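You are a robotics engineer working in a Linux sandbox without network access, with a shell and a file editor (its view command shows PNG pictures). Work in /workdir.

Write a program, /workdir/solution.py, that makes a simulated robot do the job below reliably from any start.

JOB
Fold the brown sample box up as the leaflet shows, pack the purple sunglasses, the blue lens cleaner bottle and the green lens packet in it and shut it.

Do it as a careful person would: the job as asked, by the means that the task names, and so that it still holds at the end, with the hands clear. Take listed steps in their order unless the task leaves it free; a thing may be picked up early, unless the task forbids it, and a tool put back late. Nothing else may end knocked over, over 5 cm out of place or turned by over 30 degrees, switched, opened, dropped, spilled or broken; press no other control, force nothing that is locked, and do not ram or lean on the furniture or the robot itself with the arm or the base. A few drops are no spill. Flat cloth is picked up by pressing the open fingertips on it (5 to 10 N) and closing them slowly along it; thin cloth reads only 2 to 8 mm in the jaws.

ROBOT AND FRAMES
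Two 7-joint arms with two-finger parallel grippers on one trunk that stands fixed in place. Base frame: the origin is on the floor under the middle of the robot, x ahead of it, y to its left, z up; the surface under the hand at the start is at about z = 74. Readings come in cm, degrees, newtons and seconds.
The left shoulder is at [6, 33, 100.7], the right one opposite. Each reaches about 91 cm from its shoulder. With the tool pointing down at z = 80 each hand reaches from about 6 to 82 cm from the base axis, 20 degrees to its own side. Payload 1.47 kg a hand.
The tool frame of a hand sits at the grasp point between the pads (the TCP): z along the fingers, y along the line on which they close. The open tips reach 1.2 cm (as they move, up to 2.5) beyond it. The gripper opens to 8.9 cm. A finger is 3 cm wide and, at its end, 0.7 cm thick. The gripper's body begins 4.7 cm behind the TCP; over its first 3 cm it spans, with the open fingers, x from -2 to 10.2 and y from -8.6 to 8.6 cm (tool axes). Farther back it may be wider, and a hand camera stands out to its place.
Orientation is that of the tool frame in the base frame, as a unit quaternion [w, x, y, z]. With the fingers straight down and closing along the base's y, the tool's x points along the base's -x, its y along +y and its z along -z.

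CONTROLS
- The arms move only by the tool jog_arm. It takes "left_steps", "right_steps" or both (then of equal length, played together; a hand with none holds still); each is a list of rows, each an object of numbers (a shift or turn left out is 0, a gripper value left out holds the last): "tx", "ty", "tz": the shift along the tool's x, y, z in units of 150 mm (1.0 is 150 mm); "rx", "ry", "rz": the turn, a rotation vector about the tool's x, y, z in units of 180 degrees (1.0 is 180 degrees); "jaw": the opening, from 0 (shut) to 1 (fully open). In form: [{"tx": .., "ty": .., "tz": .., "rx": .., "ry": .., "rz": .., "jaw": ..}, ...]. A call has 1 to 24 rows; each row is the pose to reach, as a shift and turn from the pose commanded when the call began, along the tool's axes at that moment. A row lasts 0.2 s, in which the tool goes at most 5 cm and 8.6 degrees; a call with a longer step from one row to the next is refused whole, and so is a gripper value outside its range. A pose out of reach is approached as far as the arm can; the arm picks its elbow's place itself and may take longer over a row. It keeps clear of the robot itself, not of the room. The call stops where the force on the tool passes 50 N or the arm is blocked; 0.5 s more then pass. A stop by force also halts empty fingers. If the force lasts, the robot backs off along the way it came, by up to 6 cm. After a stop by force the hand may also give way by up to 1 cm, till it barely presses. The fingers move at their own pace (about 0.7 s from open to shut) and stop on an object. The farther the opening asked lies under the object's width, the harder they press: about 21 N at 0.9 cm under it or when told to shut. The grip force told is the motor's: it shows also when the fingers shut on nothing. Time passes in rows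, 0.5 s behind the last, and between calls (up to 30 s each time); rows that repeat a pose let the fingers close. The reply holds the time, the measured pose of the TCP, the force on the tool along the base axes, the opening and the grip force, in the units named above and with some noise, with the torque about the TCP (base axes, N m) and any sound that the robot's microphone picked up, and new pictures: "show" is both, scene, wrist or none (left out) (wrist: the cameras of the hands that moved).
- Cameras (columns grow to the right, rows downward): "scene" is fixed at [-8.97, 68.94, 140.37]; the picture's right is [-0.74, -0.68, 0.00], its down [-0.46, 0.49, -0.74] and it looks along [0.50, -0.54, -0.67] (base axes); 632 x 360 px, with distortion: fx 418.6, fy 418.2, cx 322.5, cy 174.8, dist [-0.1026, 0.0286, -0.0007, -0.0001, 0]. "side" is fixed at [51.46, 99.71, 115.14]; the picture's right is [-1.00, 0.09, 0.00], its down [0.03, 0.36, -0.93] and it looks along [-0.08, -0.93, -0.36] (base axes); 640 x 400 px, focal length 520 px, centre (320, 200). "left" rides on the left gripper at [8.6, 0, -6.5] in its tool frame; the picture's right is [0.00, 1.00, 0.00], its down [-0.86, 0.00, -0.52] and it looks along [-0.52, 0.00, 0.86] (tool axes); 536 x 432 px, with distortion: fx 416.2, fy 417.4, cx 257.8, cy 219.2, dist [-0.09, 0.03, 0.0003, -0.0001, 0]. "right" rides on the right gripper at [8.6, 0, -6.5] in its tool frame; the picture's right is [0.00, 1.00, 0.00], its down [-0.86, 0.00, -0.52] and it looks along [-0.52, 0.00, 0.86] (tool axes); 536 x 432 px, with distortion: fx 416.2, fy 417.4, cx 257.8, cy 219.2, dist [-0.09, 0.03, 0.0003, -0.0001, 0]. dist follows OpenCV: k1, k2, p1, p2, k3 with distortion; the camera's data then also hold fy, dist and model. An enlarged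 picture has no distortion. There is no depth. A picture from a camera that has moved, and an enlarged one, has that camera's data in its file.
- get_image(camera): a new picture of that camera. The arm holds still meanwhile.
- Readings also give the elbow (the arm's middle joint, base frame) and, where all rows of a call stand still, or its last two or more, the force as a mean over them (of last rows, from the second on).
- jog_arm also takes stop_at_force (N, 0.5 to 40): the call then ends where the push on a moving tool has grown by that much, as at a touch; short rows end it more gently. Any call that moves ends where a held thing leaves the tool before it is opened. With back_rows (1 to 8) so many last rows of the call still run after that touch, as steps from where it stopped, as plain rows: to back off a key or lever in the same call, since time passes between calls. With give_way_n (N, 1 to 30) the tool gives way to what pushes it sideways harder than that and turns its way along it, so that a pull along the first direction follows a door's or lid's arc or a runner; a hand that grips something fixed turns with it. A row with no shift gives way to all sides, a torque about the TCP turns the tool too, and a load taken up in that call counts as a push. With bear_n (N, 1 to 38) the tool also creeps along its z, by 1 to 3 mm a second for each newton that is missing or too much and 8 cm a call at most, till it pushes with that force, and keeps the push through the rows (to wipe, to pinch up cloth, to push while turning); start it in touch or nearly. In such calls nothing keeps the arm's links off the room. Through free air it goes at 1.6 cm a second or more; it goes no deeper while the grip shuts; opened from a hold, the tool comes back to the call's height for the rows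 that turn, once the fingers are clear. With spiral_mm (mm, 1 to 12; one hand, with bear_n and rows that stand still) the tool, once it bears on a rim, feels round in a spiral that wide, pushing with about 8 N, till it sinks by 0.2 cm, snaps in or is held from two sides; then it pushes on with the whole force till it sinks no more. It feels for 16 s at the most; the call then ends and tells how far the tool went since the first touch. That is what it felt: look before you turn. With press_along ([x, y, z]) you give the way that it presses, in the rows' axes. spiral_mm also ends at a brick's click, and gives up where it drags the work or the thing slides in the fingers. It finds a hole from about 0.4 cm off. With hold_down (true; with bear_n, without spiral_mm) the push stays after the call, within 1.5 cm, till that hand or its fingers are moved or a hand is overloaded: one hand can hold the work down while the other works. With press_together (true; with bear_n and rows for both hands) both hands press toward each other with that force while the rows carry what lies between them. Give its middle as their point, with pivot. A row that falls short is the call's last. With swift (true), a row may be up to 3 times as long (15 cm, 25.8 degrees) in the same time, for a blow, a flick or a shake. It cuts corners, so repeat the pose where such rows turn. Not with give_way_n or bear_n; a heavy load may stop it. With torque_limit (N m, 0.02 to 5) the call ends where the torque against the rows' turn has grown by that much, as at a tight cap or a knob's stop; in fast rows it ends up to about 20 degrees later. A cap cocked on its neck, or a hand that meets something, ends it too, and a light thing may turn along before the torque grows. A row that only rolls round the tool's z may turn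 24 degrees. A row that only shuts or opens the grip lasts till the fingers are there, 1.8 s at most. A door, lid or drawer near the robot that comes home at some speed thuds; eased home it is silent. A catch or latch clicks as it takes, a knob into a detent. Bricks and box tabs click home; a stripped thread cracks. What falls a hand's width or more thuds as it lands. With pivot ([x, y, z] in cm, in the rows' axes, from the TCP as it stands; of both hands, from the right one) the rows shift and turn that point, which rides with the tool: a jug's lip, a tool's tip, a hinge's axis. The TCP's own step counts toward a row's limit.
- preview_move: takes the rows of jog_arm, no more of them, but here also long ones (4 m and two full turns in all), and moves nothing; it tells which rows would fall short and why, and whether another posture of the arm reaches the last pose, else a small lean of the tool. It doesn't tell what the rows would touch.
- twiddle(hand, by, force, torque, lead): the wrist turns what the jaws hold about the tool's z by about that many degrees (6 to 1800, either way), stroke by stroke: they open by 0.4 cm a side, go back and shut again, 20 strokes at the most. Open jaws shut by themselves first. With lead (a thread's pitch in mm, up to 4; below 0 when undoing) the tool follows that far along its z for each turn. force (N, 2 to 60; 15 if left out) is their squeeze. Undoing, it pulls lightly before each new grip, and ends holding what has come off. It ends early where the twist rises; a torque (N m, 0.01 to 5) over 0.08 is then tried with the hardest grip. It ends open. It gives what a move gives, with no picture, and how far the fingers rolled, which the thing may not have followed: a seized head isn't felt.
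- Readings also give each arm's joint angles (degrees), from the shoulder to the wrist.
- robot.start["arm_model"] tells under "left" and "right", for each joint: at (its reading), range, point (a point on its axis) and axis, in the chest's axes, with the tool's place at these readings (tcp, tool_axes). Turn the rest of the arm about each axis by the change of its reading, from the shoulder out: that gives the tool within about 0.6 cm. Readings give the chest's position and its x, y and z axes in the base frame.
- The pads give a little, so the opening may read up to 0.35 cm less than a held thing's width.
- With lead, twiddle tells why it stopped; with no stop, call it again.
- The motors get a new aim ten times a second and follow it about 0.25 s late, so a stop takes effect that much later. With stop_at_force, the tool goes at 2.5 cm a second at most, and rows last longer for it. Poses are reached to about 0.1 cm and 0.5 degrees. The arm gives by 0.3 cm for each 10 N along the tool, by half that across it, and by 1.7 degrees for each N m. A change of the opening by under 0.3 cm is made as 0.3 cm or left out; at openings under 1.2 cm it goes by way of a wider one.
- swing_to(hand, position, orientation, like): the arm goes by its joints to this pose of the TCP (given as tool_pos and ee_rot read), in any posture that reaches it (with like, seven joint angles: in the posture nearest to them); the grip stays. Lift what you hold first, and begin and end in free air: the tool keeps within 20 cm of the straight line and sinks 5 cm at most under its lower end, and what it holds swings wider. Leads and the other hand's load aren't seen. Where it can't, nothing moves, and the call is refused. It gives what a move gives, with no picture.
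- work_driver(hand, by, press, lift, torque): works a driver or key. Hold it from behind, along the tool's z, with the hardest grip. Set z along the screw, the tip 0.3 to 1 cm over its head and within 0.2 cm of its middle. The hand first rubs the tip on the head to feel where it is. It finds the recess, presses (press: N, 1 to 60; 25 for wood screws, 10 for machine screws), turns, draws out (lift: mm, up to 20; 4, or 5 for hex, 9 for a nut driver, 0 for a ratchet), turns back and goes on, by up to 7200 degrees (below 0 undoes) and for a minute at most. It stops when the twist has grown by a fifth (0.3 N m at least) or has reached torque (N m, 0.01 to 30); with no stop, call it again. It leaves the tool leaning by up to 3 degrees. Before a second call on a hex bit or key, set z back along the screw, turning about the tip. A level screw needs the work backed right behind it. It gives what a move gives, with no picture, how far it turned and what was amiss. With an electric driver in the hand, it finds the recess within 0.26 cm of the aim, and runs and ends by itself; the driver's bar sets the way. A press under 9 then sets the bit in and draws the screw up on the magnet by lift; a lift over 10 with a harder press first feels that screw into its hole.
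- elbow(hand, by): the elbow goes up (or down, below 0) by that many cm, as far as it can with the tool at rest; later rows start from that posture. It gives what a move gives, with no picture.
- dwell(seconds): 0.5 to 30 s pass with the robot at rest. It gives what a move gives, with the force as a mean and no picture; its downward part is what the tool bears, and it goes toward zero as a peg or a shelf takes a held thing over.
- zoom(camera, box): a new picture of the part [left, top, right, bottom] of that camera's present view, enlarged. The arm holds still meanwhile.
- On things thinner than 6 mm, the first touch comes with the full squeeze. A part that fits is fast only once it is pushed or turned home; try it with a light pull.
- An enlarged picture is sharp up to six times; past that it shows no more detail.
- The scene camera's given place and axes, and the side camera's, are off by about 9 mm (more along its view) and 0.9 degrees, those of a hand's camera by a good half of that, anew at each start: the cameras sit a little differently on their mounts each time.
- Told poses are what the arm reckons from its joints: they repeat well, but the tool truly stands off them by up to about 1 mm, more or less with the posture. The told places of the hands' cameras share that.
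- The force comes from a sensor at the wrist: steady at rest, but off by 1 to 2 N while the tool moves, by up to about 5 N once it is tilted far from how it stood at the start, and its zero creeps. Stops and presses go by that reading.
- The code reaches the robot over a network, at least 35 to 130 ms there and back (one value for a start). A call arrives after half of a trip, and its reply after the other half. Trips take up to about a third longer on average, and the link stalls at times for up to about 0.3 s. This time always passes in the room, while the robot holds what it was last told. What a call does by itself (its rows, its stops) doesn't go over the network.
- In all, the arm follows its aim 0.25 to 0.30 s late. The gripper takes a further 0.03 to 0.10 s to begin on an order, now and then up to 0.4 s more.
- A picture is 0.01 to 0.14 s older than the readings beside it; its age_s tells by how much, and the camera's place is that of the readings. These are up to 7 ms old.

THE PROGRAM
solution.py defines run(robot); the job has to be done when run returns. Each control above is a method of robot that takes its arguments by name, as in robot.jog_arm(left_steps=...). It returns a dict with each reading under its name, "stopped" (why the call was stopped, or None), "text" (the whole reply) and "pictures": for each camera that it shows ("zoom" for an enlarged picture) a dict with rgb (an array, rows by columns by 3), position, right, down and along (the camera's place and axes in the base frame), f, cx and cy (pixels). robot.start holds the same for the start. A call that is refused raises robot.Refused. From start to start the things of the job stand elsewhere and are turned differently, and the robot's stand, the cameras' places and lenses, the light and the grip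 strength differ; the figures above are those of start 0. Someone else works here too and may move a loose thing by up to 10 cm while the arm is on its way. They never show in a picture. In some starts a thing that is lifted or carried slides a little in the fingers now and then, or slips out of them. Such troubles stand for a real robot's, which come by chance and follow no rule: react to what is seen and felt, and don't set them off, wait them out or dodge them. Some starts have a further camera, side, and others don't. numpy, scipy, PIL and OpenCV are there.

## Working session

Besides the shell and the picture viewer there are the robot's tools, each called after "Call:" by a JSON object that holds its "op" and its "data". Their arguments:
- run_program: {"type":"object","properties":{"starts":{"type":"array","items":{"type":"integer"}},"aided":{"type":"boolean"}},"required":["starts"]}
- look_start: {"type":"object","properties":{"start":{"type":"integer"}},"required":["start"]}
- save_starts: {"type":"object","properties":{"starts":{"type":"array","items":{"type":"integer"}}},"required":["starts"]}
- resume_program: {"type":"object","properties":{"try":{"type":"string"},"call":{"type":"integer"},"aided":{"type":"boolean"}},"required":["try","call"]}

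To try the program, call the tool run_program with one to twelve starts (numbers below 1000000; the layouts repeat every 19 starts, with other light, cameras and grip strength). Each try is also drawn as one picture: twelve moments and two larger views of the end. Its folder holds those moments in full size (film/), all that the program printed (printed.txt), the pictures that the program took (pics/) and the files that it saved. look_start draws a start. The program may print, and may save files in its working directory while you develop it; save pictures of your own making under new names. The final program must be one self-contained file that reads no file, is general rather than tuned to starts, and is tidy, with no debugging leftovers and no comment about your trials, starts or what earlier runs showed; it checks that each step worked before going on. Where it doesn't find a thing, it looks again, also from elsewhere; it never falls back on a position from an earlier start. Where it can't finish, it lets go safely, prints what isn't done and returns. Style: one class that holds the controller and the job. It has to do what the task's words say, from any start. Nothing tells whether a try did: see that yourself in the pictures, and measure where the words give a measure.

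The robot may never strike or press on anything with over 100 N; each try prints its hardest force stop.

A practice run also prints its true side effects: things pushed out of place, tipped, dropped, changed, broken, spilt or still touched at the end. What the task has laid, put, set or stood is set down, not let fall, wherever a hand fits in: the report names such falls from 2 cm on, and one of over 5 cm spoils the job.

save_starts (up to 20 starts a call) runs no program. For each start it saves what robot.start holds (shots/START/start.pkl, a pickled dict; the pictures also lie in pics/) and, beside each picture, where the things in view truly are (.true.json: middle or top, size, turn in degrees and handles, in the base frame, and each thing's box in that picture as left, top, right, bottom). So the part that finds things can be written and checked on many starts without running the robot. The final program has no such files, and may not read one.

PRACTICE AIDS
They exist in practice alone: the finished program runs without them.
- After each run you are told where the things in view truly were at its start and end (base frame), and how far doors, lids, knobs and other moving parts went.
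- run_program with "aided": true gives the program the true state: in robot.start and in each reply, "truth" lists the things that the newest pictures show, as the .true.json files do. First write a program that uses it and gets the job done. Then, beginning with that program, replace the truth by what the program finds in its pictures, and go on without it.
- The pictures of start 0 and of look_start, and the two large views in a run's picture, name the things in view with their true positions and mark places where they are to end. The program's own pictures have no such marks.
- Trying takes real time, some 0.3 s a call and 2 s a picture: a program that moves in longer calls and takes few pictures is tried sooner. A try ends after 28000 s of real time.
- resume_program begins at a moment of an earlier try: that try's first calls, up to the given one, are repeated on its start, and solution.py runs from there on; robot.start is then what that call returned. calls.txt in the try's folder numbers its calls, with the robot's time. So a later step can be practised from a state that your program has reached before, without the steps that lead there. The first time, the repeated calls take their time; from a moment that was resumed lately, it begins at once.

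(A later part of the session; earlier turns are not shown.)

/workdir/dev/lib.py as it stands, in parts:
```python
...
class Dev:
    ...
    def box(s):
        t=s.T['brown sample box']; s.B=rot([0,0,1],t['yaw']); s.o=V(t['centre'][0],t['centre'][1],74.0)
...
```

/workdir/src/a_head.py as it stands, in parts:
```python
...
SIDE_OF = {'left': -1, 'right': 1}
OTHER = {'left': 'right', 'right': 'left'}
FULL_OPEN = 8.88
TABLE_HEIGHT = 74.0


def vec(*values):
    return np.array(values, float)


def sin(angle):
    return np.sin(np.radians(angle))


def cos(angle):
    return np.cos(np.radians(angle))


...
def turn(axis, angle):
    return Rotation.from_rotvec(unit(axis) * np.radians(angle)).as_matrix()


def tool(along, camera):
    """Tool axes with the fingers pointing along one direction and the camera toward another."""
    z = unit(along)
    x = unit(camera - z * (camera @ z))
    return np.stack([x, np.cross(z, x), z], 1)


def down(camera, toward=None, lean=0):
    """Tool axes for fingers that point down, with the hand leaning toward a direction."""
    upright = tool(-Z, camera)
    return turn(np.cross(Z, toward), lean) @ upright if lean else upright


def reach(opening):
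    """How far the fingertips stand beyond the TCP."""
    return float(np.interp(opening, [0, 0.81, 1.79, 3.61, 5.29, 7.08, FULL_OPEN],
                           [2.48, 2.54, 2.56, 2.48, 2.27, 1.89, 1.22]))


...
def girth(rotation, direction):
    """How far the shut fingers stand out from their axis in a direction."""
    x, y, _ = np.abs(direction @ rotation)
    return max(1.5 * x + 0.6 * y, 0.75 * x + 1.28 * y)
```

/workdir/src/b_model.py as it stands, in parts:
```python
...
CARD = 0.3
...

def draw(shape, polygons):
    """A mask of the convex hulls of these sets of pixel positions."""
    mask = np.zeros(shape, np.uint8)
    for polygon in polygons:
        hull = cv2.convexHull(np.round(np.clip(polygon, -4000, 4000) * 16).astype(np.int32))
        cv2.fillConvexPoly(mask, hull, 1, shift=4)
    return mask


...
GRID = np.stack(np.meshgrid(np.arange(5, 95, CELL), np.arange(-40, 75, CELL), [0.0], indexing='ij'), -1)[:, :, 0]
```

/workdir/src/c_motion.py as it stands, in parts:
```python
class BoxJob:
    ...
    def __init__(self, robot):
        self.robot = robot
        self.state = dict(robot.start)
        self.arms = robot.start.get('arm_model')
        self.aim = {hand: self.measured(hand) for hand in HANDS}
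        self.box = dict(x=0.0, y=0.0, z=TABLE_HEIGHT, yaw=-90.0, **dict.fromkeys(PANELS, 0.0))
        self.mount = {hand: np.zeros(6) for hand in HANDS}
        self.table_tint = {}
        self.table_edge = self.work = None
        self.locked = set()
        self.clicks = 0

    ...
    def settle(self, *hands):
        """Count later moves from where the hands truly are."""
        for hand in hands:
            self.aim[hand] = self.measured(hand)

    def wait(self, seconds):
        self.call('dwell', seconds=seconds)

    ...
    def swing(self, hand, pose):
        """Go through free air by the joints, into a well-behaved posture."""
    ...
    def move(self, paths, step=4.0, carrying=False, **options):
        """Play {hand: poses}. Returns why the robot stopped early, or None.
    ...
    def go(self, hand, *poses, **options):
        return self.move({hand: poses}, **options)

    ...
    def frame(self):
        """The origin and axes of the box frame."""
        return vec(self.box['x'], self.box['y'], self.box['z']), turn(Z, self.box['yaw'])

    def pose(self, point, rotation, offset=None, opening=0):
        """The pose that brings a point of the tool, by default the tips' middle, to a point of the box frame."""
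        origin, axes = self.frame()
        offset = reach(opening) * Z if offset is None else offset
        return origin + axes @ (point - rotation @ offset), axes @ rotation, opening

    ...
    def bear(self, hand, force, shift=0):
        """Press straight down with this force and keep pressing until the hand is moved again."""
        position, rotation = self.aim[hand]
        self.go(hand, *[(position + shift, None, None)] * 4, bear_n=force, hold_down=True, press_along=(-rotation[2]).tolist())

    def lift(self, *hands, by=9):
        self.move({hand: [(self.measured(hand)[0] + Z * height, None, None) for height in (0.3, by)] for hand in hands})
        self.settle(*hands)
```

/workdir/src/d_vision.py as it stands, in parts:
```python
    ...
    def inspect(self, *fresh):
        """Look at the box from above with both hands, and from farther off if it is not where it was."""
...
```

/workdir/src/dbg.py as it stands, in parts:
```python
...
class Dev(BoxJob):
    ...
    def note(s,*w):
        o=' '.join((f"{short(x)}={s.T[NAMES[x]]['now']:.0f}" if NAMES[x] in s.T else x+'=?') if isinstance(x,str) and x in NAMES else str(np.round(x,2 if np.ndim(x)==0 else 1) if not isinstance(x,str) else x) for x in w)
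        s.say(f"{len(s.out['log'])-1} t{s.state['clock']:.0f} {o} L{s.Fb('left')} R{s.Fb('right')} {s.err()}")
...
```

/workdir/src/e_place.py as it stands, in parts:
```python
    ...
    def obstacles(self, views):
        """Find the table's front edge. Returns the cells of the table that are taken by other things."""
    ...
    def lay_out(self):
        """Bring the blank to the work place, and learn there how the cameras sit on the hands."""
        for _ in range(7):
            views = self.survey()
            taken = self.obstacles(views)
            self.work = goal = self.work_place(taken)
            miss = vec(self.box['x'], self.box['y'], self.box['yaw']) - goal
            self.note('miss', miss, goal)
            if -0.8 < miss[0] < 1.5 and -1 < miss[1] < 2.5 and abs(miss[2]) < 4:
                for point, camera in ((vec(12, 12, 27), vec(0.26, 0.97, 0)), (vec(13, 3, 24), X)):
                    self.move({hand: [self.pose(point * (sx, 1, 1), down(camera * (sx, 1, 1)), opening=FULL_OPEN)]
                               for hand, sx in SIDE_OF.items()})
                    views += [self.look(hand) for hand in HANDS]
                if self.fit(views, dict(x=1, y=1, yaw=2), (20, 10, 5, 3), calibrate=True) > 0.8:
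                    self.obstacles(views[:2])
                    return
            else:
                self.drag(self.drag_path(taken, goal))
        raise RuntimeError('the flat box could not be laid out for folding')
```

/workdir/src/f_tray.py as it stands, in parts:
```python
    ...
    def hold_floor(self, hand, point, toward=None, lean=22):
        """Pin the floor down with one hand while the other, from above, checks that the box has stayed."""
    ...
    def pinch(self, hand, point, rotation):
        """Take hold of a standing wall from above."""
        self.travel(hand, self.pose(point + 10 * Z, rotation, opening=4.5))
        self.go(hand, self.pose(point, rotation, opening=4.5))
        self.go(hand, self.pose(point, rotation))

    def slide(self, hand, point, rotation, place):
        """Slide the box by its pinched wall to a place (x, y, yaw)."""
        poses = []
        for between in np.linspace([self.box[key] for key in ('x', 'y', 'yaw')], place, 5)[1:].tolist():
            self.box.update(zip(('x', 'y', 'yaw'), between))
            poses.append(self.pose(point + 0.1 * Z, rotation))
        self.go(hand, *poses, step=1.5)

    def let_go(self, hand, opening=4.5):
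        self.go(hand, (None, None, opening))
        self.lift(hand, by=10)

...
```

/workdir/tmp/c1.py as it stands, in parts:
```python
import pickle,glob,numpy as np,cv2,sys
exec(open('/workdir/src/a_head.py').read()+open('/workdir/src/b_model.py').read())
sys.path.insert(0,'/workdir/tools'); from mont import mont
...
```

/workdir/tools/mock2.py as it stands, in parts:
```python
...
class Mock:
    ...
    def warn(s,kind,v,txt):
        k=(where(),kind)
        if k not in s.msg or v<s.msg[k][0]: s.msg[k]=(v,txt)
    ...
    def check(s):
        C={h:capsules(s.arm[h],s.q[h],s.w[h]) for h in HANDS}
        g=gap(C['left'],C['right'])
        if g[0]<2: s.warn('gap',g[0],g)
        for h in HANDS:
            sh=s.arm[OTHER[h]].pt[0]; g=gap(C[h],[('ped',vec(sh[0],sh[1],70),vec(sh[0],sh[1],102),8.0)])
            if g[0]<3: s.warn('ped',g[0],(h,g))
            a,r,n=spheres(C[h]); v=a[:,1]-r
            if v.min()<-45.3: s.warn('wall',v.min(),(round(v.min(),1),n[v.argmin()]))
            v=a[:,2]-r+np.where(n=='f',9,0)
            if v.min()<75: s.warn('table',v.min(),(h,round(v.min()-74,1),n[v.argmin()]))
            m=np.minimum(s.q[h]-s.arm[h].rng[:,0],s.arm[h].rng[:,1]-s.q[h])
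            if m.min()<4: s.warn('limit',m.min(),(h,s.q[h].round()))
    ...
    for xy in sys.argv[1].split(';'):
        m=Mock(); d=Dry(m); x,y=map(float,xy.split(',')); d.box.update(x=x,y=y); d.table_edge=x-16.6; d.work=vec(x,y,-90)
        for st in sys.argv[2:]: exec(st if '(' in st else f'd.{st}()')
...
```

```bash
cd /workdir && python3 - <<'E'
s=open('src/b_model.py').read()
s=s.replace('''def draw(shape''','''def on_lid(back, lid=0, distance=0):
    """A point this far along the lid's middle, in the box frame, the lid's direction and its inner normal."""
    along = vec(0, cos(back + lid), sin(back + lid))
    return vec(0, 7.4 + 4.52 * cos(back), 0.15 + 4.52 * sin(back)) + distance * along, along, np.cross(X, along)


def draw(shape''')
open('src/b_model.py','w').write(s)
s=open('src/a_head.py').read()
s=s.replace("TABLE_HEIGHT = 74.0\n","""TABLE_HEIGHT = 74.0
FINGER = np.array([(x * sx, y, -depth) for sx in (-1, 1) for x, y, first in ((1.5, 0, 0), (1.5, 0.6, 0), (0.75, 1.28, 0.9))
                   for depth in np.arange(first, 4.3, 0.3)])
""")
open('src/a_head.py','w').write(s)
s=open('src/e_place.py').read()
s=s.replace("""                    self.obstacles(views[:2])
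""","""                    ahead = self.obstacles(views[:2]) & (GRID[..., 0] > goal[0] + 20) & (np.abs(GRID[..., 1] - goal[1]) < 10)
                    self.room_ahead = GRID[ahead][:, 0].min(initial=100)
""")
open('src/e_place.py','w').write(s)
s=open('src/c_motion.py').read()
s=s.replace("self.table_edge = self.work = None","self.table_edge = self.room_ahead = self.work = None")
open('src/c_motion.py','w').write(s)
s=open('tools/mock2.py').read()
s=s.replace("d.work=vec(x,y,-90)","d.work=vec(x,y,-90); d.room_ahead=67 if (x,y)==(36,15) else 99; m.far=d.room_ahead")
s=s.replace("""            v=a[:,2]-r+""","""            v=getattr(s,'far',99)+0.4*(a[:,2]-74)-a[:,0]-r*1.08+np.maximum(a[:,2]-r-97,0)*9
            if v.min()<2: s.warn('leaflet',v.min(),(h,round(v.min(),1),n[v.argmin()]))
            v=a[:,2]-r+""")
open('tools/mock2.py','w').write(s)
E
cat > src/g_lid.py <<'E'
    # ---------------------------------------------------------------- folding the lid

    def packing_place(self):
        """Where both hands reach all of the lid and nothing is in its way."""
        return vec(max(min(39, self.room_ahead - 30.5), self.table_edge + 9.3), self.work[1] - 2, -90)

    def raise_back(self):
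        """Tip the box by its front wall to get a finger under the lid, and sweep the back wall up with it."""
        wall, upright, level = vec(0, -7.08, 1.6), down(-X), tool(vec(sin(65), 0, -cos(65)), Z)

        def tipped(angle, rise=0.1):
            edge = vec(0, -7.55, 0)
            return self.pose(edge + turn(X, angle) @ (wall - edge) + rise * Z, turn(X, angle) @ upright)

        def under(angle):
            point, _, inner = on_lid(angle, 0, 9.3)
            return self.pose(point - inner * (CARD / 2 + girth(level, inner)) + vec(-9.5, 0, -1.3), level)

        self.pinch('right', wall, upright)
        self.slide('right', wall, upright, self.packing_place())
        self.swing('left', self.pose(vec(-19, 20, 9), level))
        self.go('right', *map(tipped, (2, 6, 11, 16)))
        self.note('tipped', 'back', 'lid', self.opening('right'))
        self.go('left', *[self.pose(vec(x, 20, 2.6), level) for x in (-16, -9.5)])
        self.go('right', *map(tipped, (11, 6, 2)), tipped(0, -0.15))
        self.note('down', 'back', 'lid', 'left wing')
        self.go('left', *map(under, np.linspace(25, 93, 9)))
        self.note('swept', 'back', 'lid', 'left wing')
        self.wait(6)
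        self.go('left', *map(under, np.linspace(93, 38, 6)), self.pose(vec(-18, 20, 9), level), self.pose(vec(-19, 12, 20), level))
        self.let_go('right')
        self.box.update(back=40.0, lid=3.0)

    def fold_back(self):
        for _ in range(3):
            self.raise_back()
            self.inspect('back')
            if self.box['back'] > 28:
                return
        raise RuntimeError('the back wall could not be raised')

    def bend_wing(self, hand):
        """Stand the lid up by a wing, pinch the wing and turn it in past square."""
        outward, rest = SIDE_OF[hand] * X, min(self.box['back'], 38)

        def around(angle=0, back=88, tilt=88, depth=2.5, opening=0, behind=0):
            _, along, inner = on_lid(tilt)
            wing, face = outward * cos(angle) + inner * sin(angle), inner * cos(angle) - outward * sin(angle)
            point = on_lid(back, 0, 12)[0] + 8.7 * outward + 2.9 * wing - depth * along
            return self.pose(point + face * (max(opening - CARD, 0) / 2 - behind),
                             tool(-along * cos(20) - wing * sin(20), -wing), opening=opening)

        self.swing(hand, around(0, rest, 65, -5, 8))
        self.go(hand, around(0, rest, 65, 3.6, 8),
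                *[around(0, back, np.interp(back, [38, 80], [65, 88]), np.interp(back, [45, 88], [4.2, 2.5]), 8)
                  for back in np.linspace(rest + 8, 88, 6)],
                *[around(opening=opening) for opening in (6.5, 5, 3.5, 2, 0, 0)])
        self.note('pinched', 'back', 'lid', f'{hand} wing', self.opening(hand))
        self.go(hand, *map(around, (3, 8, 15, 30, 45, 60, 75, 90, 105, 118, 100, 80, 60)))
        self.go(hand, *[around(60, depth=depth, opening=4, behind=1.85) for depth in (2.5, 2.5, -7)])
        self.note('bent', 'back', 'lid', f'{hand} wing')
        self.box[f'{hand} wing'] = 60.0

    def crease_wing(self, hand):
        """Squeeze a bent wing flat against the lid, so that it stays turned in past square."""
        outward, rest = SIDE_OF[hand] * X, min(self.box['back'], 38) - 8

        def astride(angle=180, opening=None, back=88, distance=10.3, away=0):
            half = (180 - angle) / 2
            _, along, inner = on_lid(np.interp(back, [rest, 80], [rest + 28, 88]))
            across, ridge = outward * sin(half) + inner * cos(half), outward * cos(half) - inner * sin(half)
            opening = 5.2 * sin(half) + CARD * cos(half) if opening is None else opening
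            point, upward, _ = on_lid(back, 0, distance)
            point += 6.1 * outward + away * (outward + upward) - inner * CARD / 2 + across * opening / 2
            return self.pose(point, tool(-along * cos(25) - ridge * sin(25), -ridge), vec(1.5, 0, reach(opening)), opening)

        position, rotation, opening = astride(180, 8, rest, 8.8, 7)
        self.swing(hand, (position + 4 * Z, rotation, opening))
        self.go(hand, (position, rotation, opening),
                *[astride(180, 8, back, np.interp(back, [40, 88], [8.8, 10.3])) for back in np.linspace(rest, 88, 8)])
        self.go(hand, *[astride(*values) for values in ((130, 8), (80, 7.5), (50, 7), (42, 6), (42, 5.2))],
                *map(astride, (*range(50, 171, 10), 178, 178)))
        self.note('creased', 'back', 'lid', f'{hand} wing', self.opening(hand))
        self.wait(5)
        self.go(hand, *[astride(180, opening) for opening in (2, 3.5, 5, 6.5)],
                *[astride(180, 6.5, back) for back in (75, 60, 45, rest)], astride(180, 6.5, rest, away=6))
        self.lift(hand, by=6)
        self.box[f'{hand} wing'] = 100.0

    def bend_flap(self):
        """Stand the lid up by its flap, pinch the flap and bend it about half way, as it is to be tucked in."""
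        rest = min(self.box['back'], 38) - 8

        def around(back=88, tilt=88, depth=2.7, opening=0, behind=0):
            _, along, inner = on_lid(tilt)
            point = on_lid(back, 0, 13.77)[0] + (min(depth, 0) - 3) * X + (3.36 - depth) * along
            return self.pose(point + inner * (max(opening - CARD, 0) / 2 - behind), tool(X * sin(30) - along * cos(30), -along),
                             vec(1.5, 0, reach(opening)), opening)

        self.swing('left', around(rest + 8, rest + 32, -4, 8))
        self.go('left', around(rest, rest + 28, -1, 8, 1.5), around(rest, rest + 28, 3.6, 8),
                *[around(back, np.interp(back, [rest, 80], [rest + 28, 88]), np.interp(back, [40, 88], [4, 2.7]), 8)
                  for back in np.linspace(rest + 8, 88, 7)],
                *[around(opening=opening) for opening in (6.5, 5, 3.5, 2, 0, 0)])
        self.note('pinched', 'back', 'lid', 'flap', self.opening('left'))
        self.go('left', *[around(88 - 53 * part, 88 + 50 * part) for part in (0.03, 0.08, 0.15, 0.3, 0.45, 0.6, 0.7, 0.8, 0.9, 1)])
        self.note('bent', 'back', 'lid', 'flap')
        self.go('left', around(40, 90))
        self.go('left', *[around(40, 90, depth, 4, 1.85) for depth in (2.7, 2.7, -7)])
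        self.box['flap'] = 50.0

    def fold_lid(self):
        for hand in ('right', 'left'):
            name = f'{hand} wing'
            for _ in range(4):
                self.hold_floor(OTHER[hand], vec(-2.5 * SIDE_OF[hand], -1, 0))
                if self.box[name] < 35:
                    self.bend_wing(hand)
                self.crease_wing(hand)
                self.lift(OTHER[hand], by=14)
                self.inspect(name)
                if self.box[name] > 85:
                    break
            else:
                raise RuntimeError(f'the {name} of the lid is not folded in')
        for _ in range(3):
            self.hold_floor('right', vec(2.5, -1, 0))
            self.bend_flap()
            self.lift('right', by=14)
            self.inspect('flap')
            if self.box['flap'] > 30:
                return
        raise RuntimeError("the lid's flap is not folded in")

E
cat > src/i_shut.py <<'E'
    # ---------------------------------------------------------------- shutting

    def behind_lid(self, back, lid, distance, x, slope, lean, opening, gap=0):
        """The left hand with its nearer finger against the outside of the lid and the other behind the back wall."""
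        upward = vec(0, cos(slope), sin(slope))
        rotation = tool(X * sin(lean) - upward * cos(lean), upward)
        near = np.sign(rotation[:, 1] @ np.cross(X, upward))
        point, along, inner = on_lid(back, lid, distance)
        finger = FINGER * (1, near, 1) @ rotation.T
        finger = finger[finger[:, 0] + x > -8.85]
        heights = finger @ inner
        contact = np.average(finger @ along, weights=np.exp(4 * heights))
        return self.pose(point + x * X - inner * (heights.max() + CARD / 2 + gap) - along * contact, rotation,
                         vec(0, near * opening / 2, reach(opening)), opening)

    def tuck_lid(self):
        """Swing the lid down with the left hand while the right holds the box and then guides the flap in."""
        def rim(y, z):
            return self.pose(vec(1, y, z), down(-Y, -Y, 33), vec(-0.3, 0, reach(4)), 4)

        def guide(y, z):
            return self.pose(vec(1, y, z), down(-Y), vec(-1.5, 0, reach(4)), 4)

        def clamp(lid, slope, opening=7.6, gap=0):
            return self.behind_lid(90.5, lid, 6.5, 1, slope, 48, opening, gap)

        names = 'back', 'lid', 'flap', 'left wing', 'right wing'
        rest = min(self.box['back'], 38) - 12
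        self.swing('right', rim(-9.5, 13))
        self.go('right', rim(-7.55, 6.3), rim(-7.55, 5.3))
        self.go('right', *[rim(-7.55, 4.73)] * 2, step=0.3)
        self.bear('right', 15)
        position, rotation, _ = self.behind_lid(rest, 0, 7, -5.5, 90, 62, 0)
        aside = self.frame()[1] @ -X
        self.swing('left', (position + 10 * aside + 5 * Z, rotation, 0))
        self.go('left', (position + 7 * aside, None, None), (position, None, None),
                *[self.behind_lid(back, 0, distance, -5.5, 90, 62, 0) for back, distance in np.linspace((rest + 7, 7), (90, 8), 7)])
        self.note('up', *names)
        self.go('left', *[self.behind_lid(91, *values) for values in (
            (10, 8, -5.5, 84, 61, 0), (18, 8, -5.5, 74, 60, 0), (24, 7.8, -5, 64, 57, 0), (30, 7.5, -4, 58, 54, 0),
            (34, 7.2, -2.5, 55, 50, 0), (38, 7, -1, 55, 48, 0), (40, 6.8, 0, 50, 48, 2), (42, 6.6, 0.5, 48, 48, 4),
            (44, 6.5, 1, 47, 48, 6), (46, 6.5, 1, 47, 48, 7.6))], clamp(52, 50), clamp(57, 52), clamp(61, 54))
        self.note('61', *names)
        self.go('right', rim(-7.55, 5.4), rim(-10.5, 5.8))
        self.settle('right')
        self.go('left', clamp(66, 55), clamp(70.5, 57))
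        self.note('70', *names)
        self.go('right', guide(-10, 6.8))
        self.go('right', *[guide(*point) for point in ((-9.3, 6.6), (-8.4, 5.85), (-7.6, 5.2), (-6.8, 5.1), (-6.1, 5.1))], step=0.4)
        self.note('guided', *names)
        self.move({'left': [clamp(lid, slope, 7.4) for lid, slope in ((76, 60), (80, 63), (84, 66))],
                   'right': [guide(y, 5.1) for y in (-6.2, -6.5, -6.7)]}, step=0.2)
        self.note('84', *names)
        self.go('right', guide(-7.5, 5.2), guide(-12, 6), guide(-12, 16))
        self.go('left', *[clamp(lid, slope, 7.4) for lid, slope in ((87, 68), (90, 70), (92, 70), (92, 70))])
        self.note('pressed', *names)
        self.go('left', *[clamp(90, 70, 7.8, gap) for gap in (0.5, 1.5, 12)])
        self.note('released', *names)
        self.box.update(back=88.0, lid=92.0, flap=87.0)

E
python3 tools/mock2.py '36,15;36,23.5;45,15;45,24' inspect 'd.box.update(x=min(d.box["x"],d.table_edge+15.6))' fold_back fold_lid tuck_lid inspect
```

```text
== 36,15 99 calls 219 s
   bend_wing:979<fold_lid:1038 gap (1.0, 'w', 'w3')
   travel:331<inspect:552 short ('right', array([  49.,    0.,   -5.,  112.,   -0.,   67., -175.]), np.float64(17.8))
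   travel:331<inspect:552 limit ('right', array([  52.,   -0.,    3.,  118.,   -0.,   62., -175.]))
   travel:329<inspect:552 limit ('right', array([  49.,    0.,   -5.,  112.,   -0.,   67., -175.]))
== 36,23.5 99 calls 219 s
   bend_wing:979<fold_lid:1038 gap (0.1, 'w', 'w3')
   crease_wing:998<fold_lid:1039 swing short ('right', array([ 16.,  71.,  32.,  26.,   7.,  98., -51.]), np.float64(0.6))
   crease_wing:998<fold_lid:1039 short ('right', array([ 15.,  72.,  39.,  25.,   1.,  98., -50.]), np.float64(0.6))
   crease_wing:999<fold_lid:1039 short ('right', array([ 16.,  76.,  39.,  23.,  -0.,  97., -51.]), np.float64(0.4))
   crease_wing:1005<fold_lid:1039 short ('right', array([ 14.,  74.,  40.,  29.,  -0.,  93., -51.]), np.float64(1.3))
   lift:359<crease_wing:1007 short ('right', array([ 13.,  69.,  42.,  29.,  -1.,  96., -48.]), np.float64(1.7))
   tuck_lid:1098 ped ('right', (2.6, 'w3', 'ped'))
   tuck_lid:1100 ped ('right', (2.6, 'w3', 'ped'))
   travel:331<inspect:552 limit ('right', array([  22.,   19.,   39.,   97.,  -13.,   69., -175.]))
   travel:331<inspect:552 short ('right', array([  -0.,   83.,  119.,   87.,  -84.,  119., -175.]), np.float64(2.0))
   travel:329<inspect:552 limit ('right', array([  -0.,   83.,  119.,   87.,  -84.,  119., -175.]))
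== 45,15 99 calls 219 s
   bend_wing:979<fold_lid:1038 gap (1.1, 'w', 'w3')
   lift:359<crease_wing:1007 short ('right', array([ 11.,  69.,  28.,  23.,  10., 106., -55.]), np.float64(0.3))
   travel:331<inspect:552 short ('right', array([ -26.,   13.,   79.,  112.,  -14.,   66., -175.]), np.float64(5.5))
   travel:331<inspect:552 limit ('right', array([  41.,    3.,   12.,  114.,   -1.,   63., -175.]))
   travel:331<inspect:552 wall (np.float64(-48.2), np.str_('up2'))
   travel:329<inspect:552 limit ('right', array([ -12.,   91.,  126.,  101.,  -83.,  126., -175.]))
== 45,24 99 calls 219 s
   bend_wing:973<fold_lid:1038 swing short ('right', array([ 27.,  68.,   9.,  23.,  22.,  99., -53.]), np.float64(0.1))
   bend_wing:973<fold_lid:1038 short ('right', array([ 25.,  69.,  15.,  23.,  16.,  98., -52.]), np.float64(0.1))
   bend_wing:979<fold_lid:1038 gap (0.0, 'w', 'w3')
   crease_wing:998<fold_lid:1039 swing short ('right', array([ 15.,  69.,  33.,  29.,   7.,  96., -51.]), np.float64(0.8))
   crease_wing:998<fold_lid:1039 short ('right', array([ 14.,  71.,  40.,  28.,   1.,  96., -49.]), np.float64(0.8))
   crease_wing:999<fold_lid:1039 short ('right', array([ 16.,  76.,  39.,  23.,  -0.,  96., -51.]), np.float64(0.5))
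   crease_wing:1005<fold_lid:1039 short ('right', array([ 14.,  73.,  40.,  30.,  -0.,  92., -51.]), np.float64(1.4))
   lift:359<crease_wing:1007 short ('right', array([ 13.,  69.,  42.,  30.,  -1.,  95., -48.]), np.float64(1.8))
   tuck_lid:1098 ped ('right', (2.1, 'w3', 'ped'))
   tuck_lid:1100 ped ('right', (2.1, 'w3', 'ped'))
   travel:331<inspect:552 short ('right', array([   1.,   83.,  119.,   86.,  -85.,  119., -175.]), np.float64(2.0))
   travel:331<inspect:552 limit ('right', array([  24.,   20.,   37.,   95.,  -13.,   69., -175.]))
   travel:329<inspect:552 limit ('right', array([   1.,   83.,  119.,   86.,  -85.,  119., -175.]))
```

```bash
cd /workdir && ls -la . src tools && wc -l src/*.py && cat src/a_head.py src/b_model.py
```

```text
.:
total 104
drwxr-xr-x 11 agent agent  4096 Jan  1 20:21 .
drwxr-xr-x 22 root  root   4096 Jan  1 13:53 ..
drwxr-xr-x  2 agent agent  4096 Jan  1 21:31 __pycache__
drwxr-xr-x  2 agent agent  4096 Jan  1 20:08 dev
drwxr-xr-x  2 agent agent  4096 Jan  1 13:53 pics
drwxr-xr-x 59 agent agent  4096 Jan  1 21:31 runs
drwxr-xr-x 21 agent agent  4096 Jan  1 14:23 shots
-rw-r--r--  1 agent agent 50457 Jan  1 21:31 solution.py
drwxr-xr-x  2 agent agent  4096 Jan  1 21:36 src
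drwxr-xr-x  3 agent agent  4096 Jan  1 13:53 start0
drwxr-xr-x  2 agent agent  4096 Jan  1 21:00 tmp
drwxr-xr-x  2 agent agent  4096 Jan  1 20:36 tools

src:
total 104
drwxr-xr-x  2 agent agent  4096 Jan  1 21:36 .
drwxr-xr-x 11 agent agent  4096 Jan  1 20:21 ..
-rw-r--r--  1 agent agent  2359 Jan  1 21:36 a_head.py
-rw-r--r--  1 agent agent  4308 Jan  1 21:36 b_model.py
-rw-r--r--  1 agent agent  9290 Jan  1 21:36 c_motion.py
-rw-r--r--  1 agent agent 11340 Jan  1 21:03 d_vision.py
-rw-r--r--  1 agent agent  3321 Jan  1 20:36 dbg.py
-rw-r--r--  1 agent agent  6793 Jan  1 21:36 e_place.py
-rw-r--r--  1 agent agent 13629 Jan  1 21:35 f_tray.py
-rw-r--r--  1 agent agent  7416 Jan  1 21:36 g_lid.py
-rw-r--r--  1 agent agent  3581 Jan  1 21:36 i_shut.py
-rw-r--r--  1 agent agent    42 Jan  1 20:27 k_note.py
-rw-r--r--  1 agent agent   214 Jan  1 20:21 t1.py
-rw-r--r--  1 agent agent    80 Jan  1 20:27 t2.py
-rw-r--r--  1 agent agent   130 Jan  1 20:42 t3.py
-rw-r--r--  1 agent agent  1289 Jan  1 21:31 t4.py

tools:
total 56
drwxr-xr-x  2 agent agent 4096 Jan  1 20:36 .
drwxr-xr-x 11 agent agent 4096 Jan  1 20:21 ..
-rwxr-xr-x  1 agent agent  114 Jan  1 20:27 b.sh
-rw-r--r--  1 agent agent 2262 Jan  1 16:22 kin.py
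-rwxr-xr-x  1 agent agent   83 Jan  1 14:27 mk.sh
-rw-r--r--  1 agent agent 3119 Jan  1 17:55 mock.py
-rw-r--r--  1 agent agent 4348 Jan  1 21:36 mock2.py
-rw-r--r--  1 agent agent  757 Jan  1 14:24 mont.py
-rw-r--r--  1 agent agent 1289 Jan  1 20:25 off.py
-rw-r--r--  1 agent agent  708 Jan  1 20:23 pics.py
-rw-r--r--  1 agent agent  428 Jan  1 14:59 rect.py
-rw-r--r--  1 agent agent  509 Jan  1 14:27 show.py
-rw-r--r--  1 agent agent  994 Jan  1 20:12 topview.py
   76 src/a_head.py
   95 src/b_model.py
  190 src/c_motion.py
  196 src/d_vision.py
   46 src/dbg.py
  108 src/e_place.py
  255 src/f_tray.py
  134 src/g_lid.py
   60 src/i_shut.py
    3 src/k_note.py
    5 src/t1.py
    2 src/t2.py
    3 src/t3.py
   20 src/t4.py
 1193 total
"""Fold the sample box, pack the sunglasses, the bottle and the packet, and shut the lid.

Lengths are in cm and angles in degrees. The box frame has its origin on the table under the
middle of the box's floor, X toward the right side wall, Y toward the lid and Z up.
A pose is (position, rotation, jaw opening); None keeps the value last commanded.
"""
import re

import cv2
import numpy as np
from scipy.spatial.transform import Rotation

X, Y, Z = np.eye(3)
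HANDS = ('left', 'right')
SIDE_OF = {'left': -1, 'right': 1}
OTHER = {'left': 'right', 'right': 'left'}
FULL_OPEN = 8.88
TABLE_HEIGHT = 74.0
FINGER = np.array([(x * sx, y, -depth) for sx in (-1, 1) for x, y, first in ((1.5, 0, 0), (1.5, 0.6, 0), (0.75, 1.28, 0.9))
                   for depth in np.arange(first, 4.3, 0.3)])


def vec(*values):
    return np.array(values, float)


def sin(angle):
    return np.sin(np.radians(angle))


def cos(angle):
    return np.cos(np.radians(angle))


def unit(v):
    return v / np.linalg.norm(v)


def wrap(angle, period=360):
    return (angle + period / 2) % period - period / 2


def turn(axis, angle):
    return Rotation.from_rotvec(unit(axis) * np.radians(angle)).as_matrix()


def tool(along, camera):
    """Tool axes with the fingers pointing along one direction and the camera toward another."""
    z = unit(along)
    x = unit(camera - z * (camera @ z))
    return np.stack([x, np.cross(z, x), z], 1)


def down(camera, toward=None, lean=0):
    """Tool axes for fingers that point down, with the hand leaning toward a direction."""
    upright = tool(-Z, camera)
    return turn(np.cross(Z, toward), lean) @ upright if lean else upright


def reach(opening):
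    """How far the fingertips stand beyond the TCP."""
    return float(np.interp(opening, [0, 0.81, 1.79, 3.61, 5.29, 7.08, FULL_OPEN],
                           [2.48, 2.54, 2.56, 2.48, 2.27, 1.89, 1.22]))


def tip(rotation, direction, opening=0):
    """The corner or edge of the fingertips, in tool axes, that stands out most in a direction."""
    x, y, _ = np.sign(np.round(direction @ rotation, 1))
    return vec(1.5 * x, (opening / 2 + 0.6) * y, reach(opening))


def girth(rotation, direction):
    """How far the shut fingers stand out from their axis in a direction."""
    x, y, _ = np.abs(direction @ rotation)
    return max(1.5 * x + 0.6 * y, 0.75 * x + 1.28 * y)


def mirrored(*points):
    return list(points) + [(-x, y) for x, y in points[::-1]]


def blank():
    """The flat blank: {panel: (parent, a point of its crease, direction away from it, outline)}."""
    panels = {
        'floor': (None, (0, 0), (0, 1), mirrored((9.12, -7.4), (9.12, 7.4))),
        'front': ('floor', (0, -7.4), (0, -1), mirrored((9.2, -7.4), (9.2, -11.93))),
        'rim': ('front', (0, -11.93), (0, -1), mirrored((8.8, -11.93), (8.8, -12.63))),
        'inner': ('rim', (0, -12.63), (0, -1), mirrored((8.83, -12.63), (8.58, -17.1))),
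        'back': ('floor', (0, 7.4), (0, 1), mirrored((9.2, 7.4), (9.2, 11.92))),
        'lid': ('back', (0, 11.92), (0, 1), mirrored((8.7, 11.92), (8.7, 25.69))),
        'flap': ('lid', (0, 25.69), (0, 1), mirrored((8.2, 25.69), (7.05, 29.35)))}
    side = [(9.12, -7.1), (13.65, -7.1), (13.65, 7.1), (9.12, 7.1)]
    wing = [(8.7, 12.4), (10.0, 12.9), (11.3, 14.5), (12.36, 16.55), (12.36, 23.7), (8.7, 25.0)]
    for hand, sx in SIDE_OF.items():
        panels[f'{hand} side'] = ('floor', (9.12 * sx, 0), (sx, 0), [(x * sx, y) for x, y in side])
        panels[f'{hand} wing'] = ('lid', (8.7 * sx, 0), (sx, 0), [(x * sx, y) for x, y in wing])
        for end, sy, length in (('front', -1, 13.0), ('back', 1, 12.27)):
            ear = [(9.42, 7.1), (13.45, 7.1), (13.45, length - 1.9), (12.42, length), (9.42, length)]
            panels[f'{hand} {end} ear'] = (f'{hand} side', (0, 7.1 * sy), (0, sy), [(x * sx, y * sy) for x, y in ear])
    return panels


PANELS = blank()
CARD = 0.3
CARD_TINT = vec(0.45, 0.23)


def along_outline(outline, spacing=0.5):
    """Points along a panel's edges, clear of its corners, and the edges' directions there."""
    points, directions = [], []
    for start, end in zip(outline, outline[1:] + outline[:1]):
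        start, edge = vec(*start, 0), vec(*end, 0) - vec(*start, 0)
        length = np.linalg.norm(edge)
        for distance in np.arange(0.4, length - 0.35, spacing):
            points.append(start + edge * distance / length)
            directions.append(edge / length)
    return np.array(points), np.array(directions)


EDGES = {name: along_outline(panel[3]) for name, panel in PANELS.items()}


def fold(box):
    """For each panel the rotation and shift that take it from the flat blank into the room."""
    placed = {}
    for name, (parent, point, outward, _) in PANELS.items():
        if parent is None:
            placed[name] = turn(Z, box['yaw']), vec(box['x'], box['y'], box['z'])
        else:
            rotation, shift = placed[parent]
            crease, bend = vec(*point, CARD / 2), turn(np.cross(vec(*outward, 0), Z), box[name])
            placed[name] = rotation @ bend, shift + rotation @ (crease - bend @ crease)
    return placed


def corners(box):
    """For each panel the corners of both of its faces in the room."""
    return {name: np.array([(x, y, z) for z in (0, CARD) for x, y in PANELS[name][3]]) @ rotation.T + shift
            for name, (rotation, shift) in fold(box).items()}


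def on_lid(back, lid=0, distance=0):
    """A point this far along the lid's middle, in the box frame, the lid's direction and its inner normal."""
    along = vec(0, cos(back + lid), sin(back + lid))
    return vec(0, 7.4 + 4.52 * cos(back), 0.15 + 4.52 * sin(back)) + distance * along, along, np.cross(X, along)


def draw(shape, polygons):
    """A mask of the convex hulls of these sets of pixel positions."""
    mask = np.zeros(shape, np.uint8)
    for polygon in polygons:
        hull = cv2.convexHull(np.round(np.clip(polygon, -4000, 4000) * 16).astype(np.int32))
        cv2.fillConvexPoly(mask, hull, 1, shift=4)
    return mask


def sample(image, pixels):
    """The image at a two-dimensional array of pixel positions; zero outside of it."""
    pixels = np.clip(pixels, -9, 9999).astype(np.float32)
    return cv2.remap(image, pixels[..., 0], pixels[..., 1], cv2.INTER_LINEAR)


def tint(rgb):
    """Red over blue and red over green, as logarithms, which shade and exposure leave alone."""
    red, green, blue = np.moveaxis(np.log(cv2.GaussianBlur(rgb, (0, 0), 1.0) + 2), -1, 0)
    return np.stack([red - blue, red - green], -1)


CELL = 0.5
GRID = np.stack(np.meshgrid(np.arange(5, 95, CELL), np.arange(-40, 75, CELL), [0.0], indexing='ij'), -1)[:, :, 0]
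```

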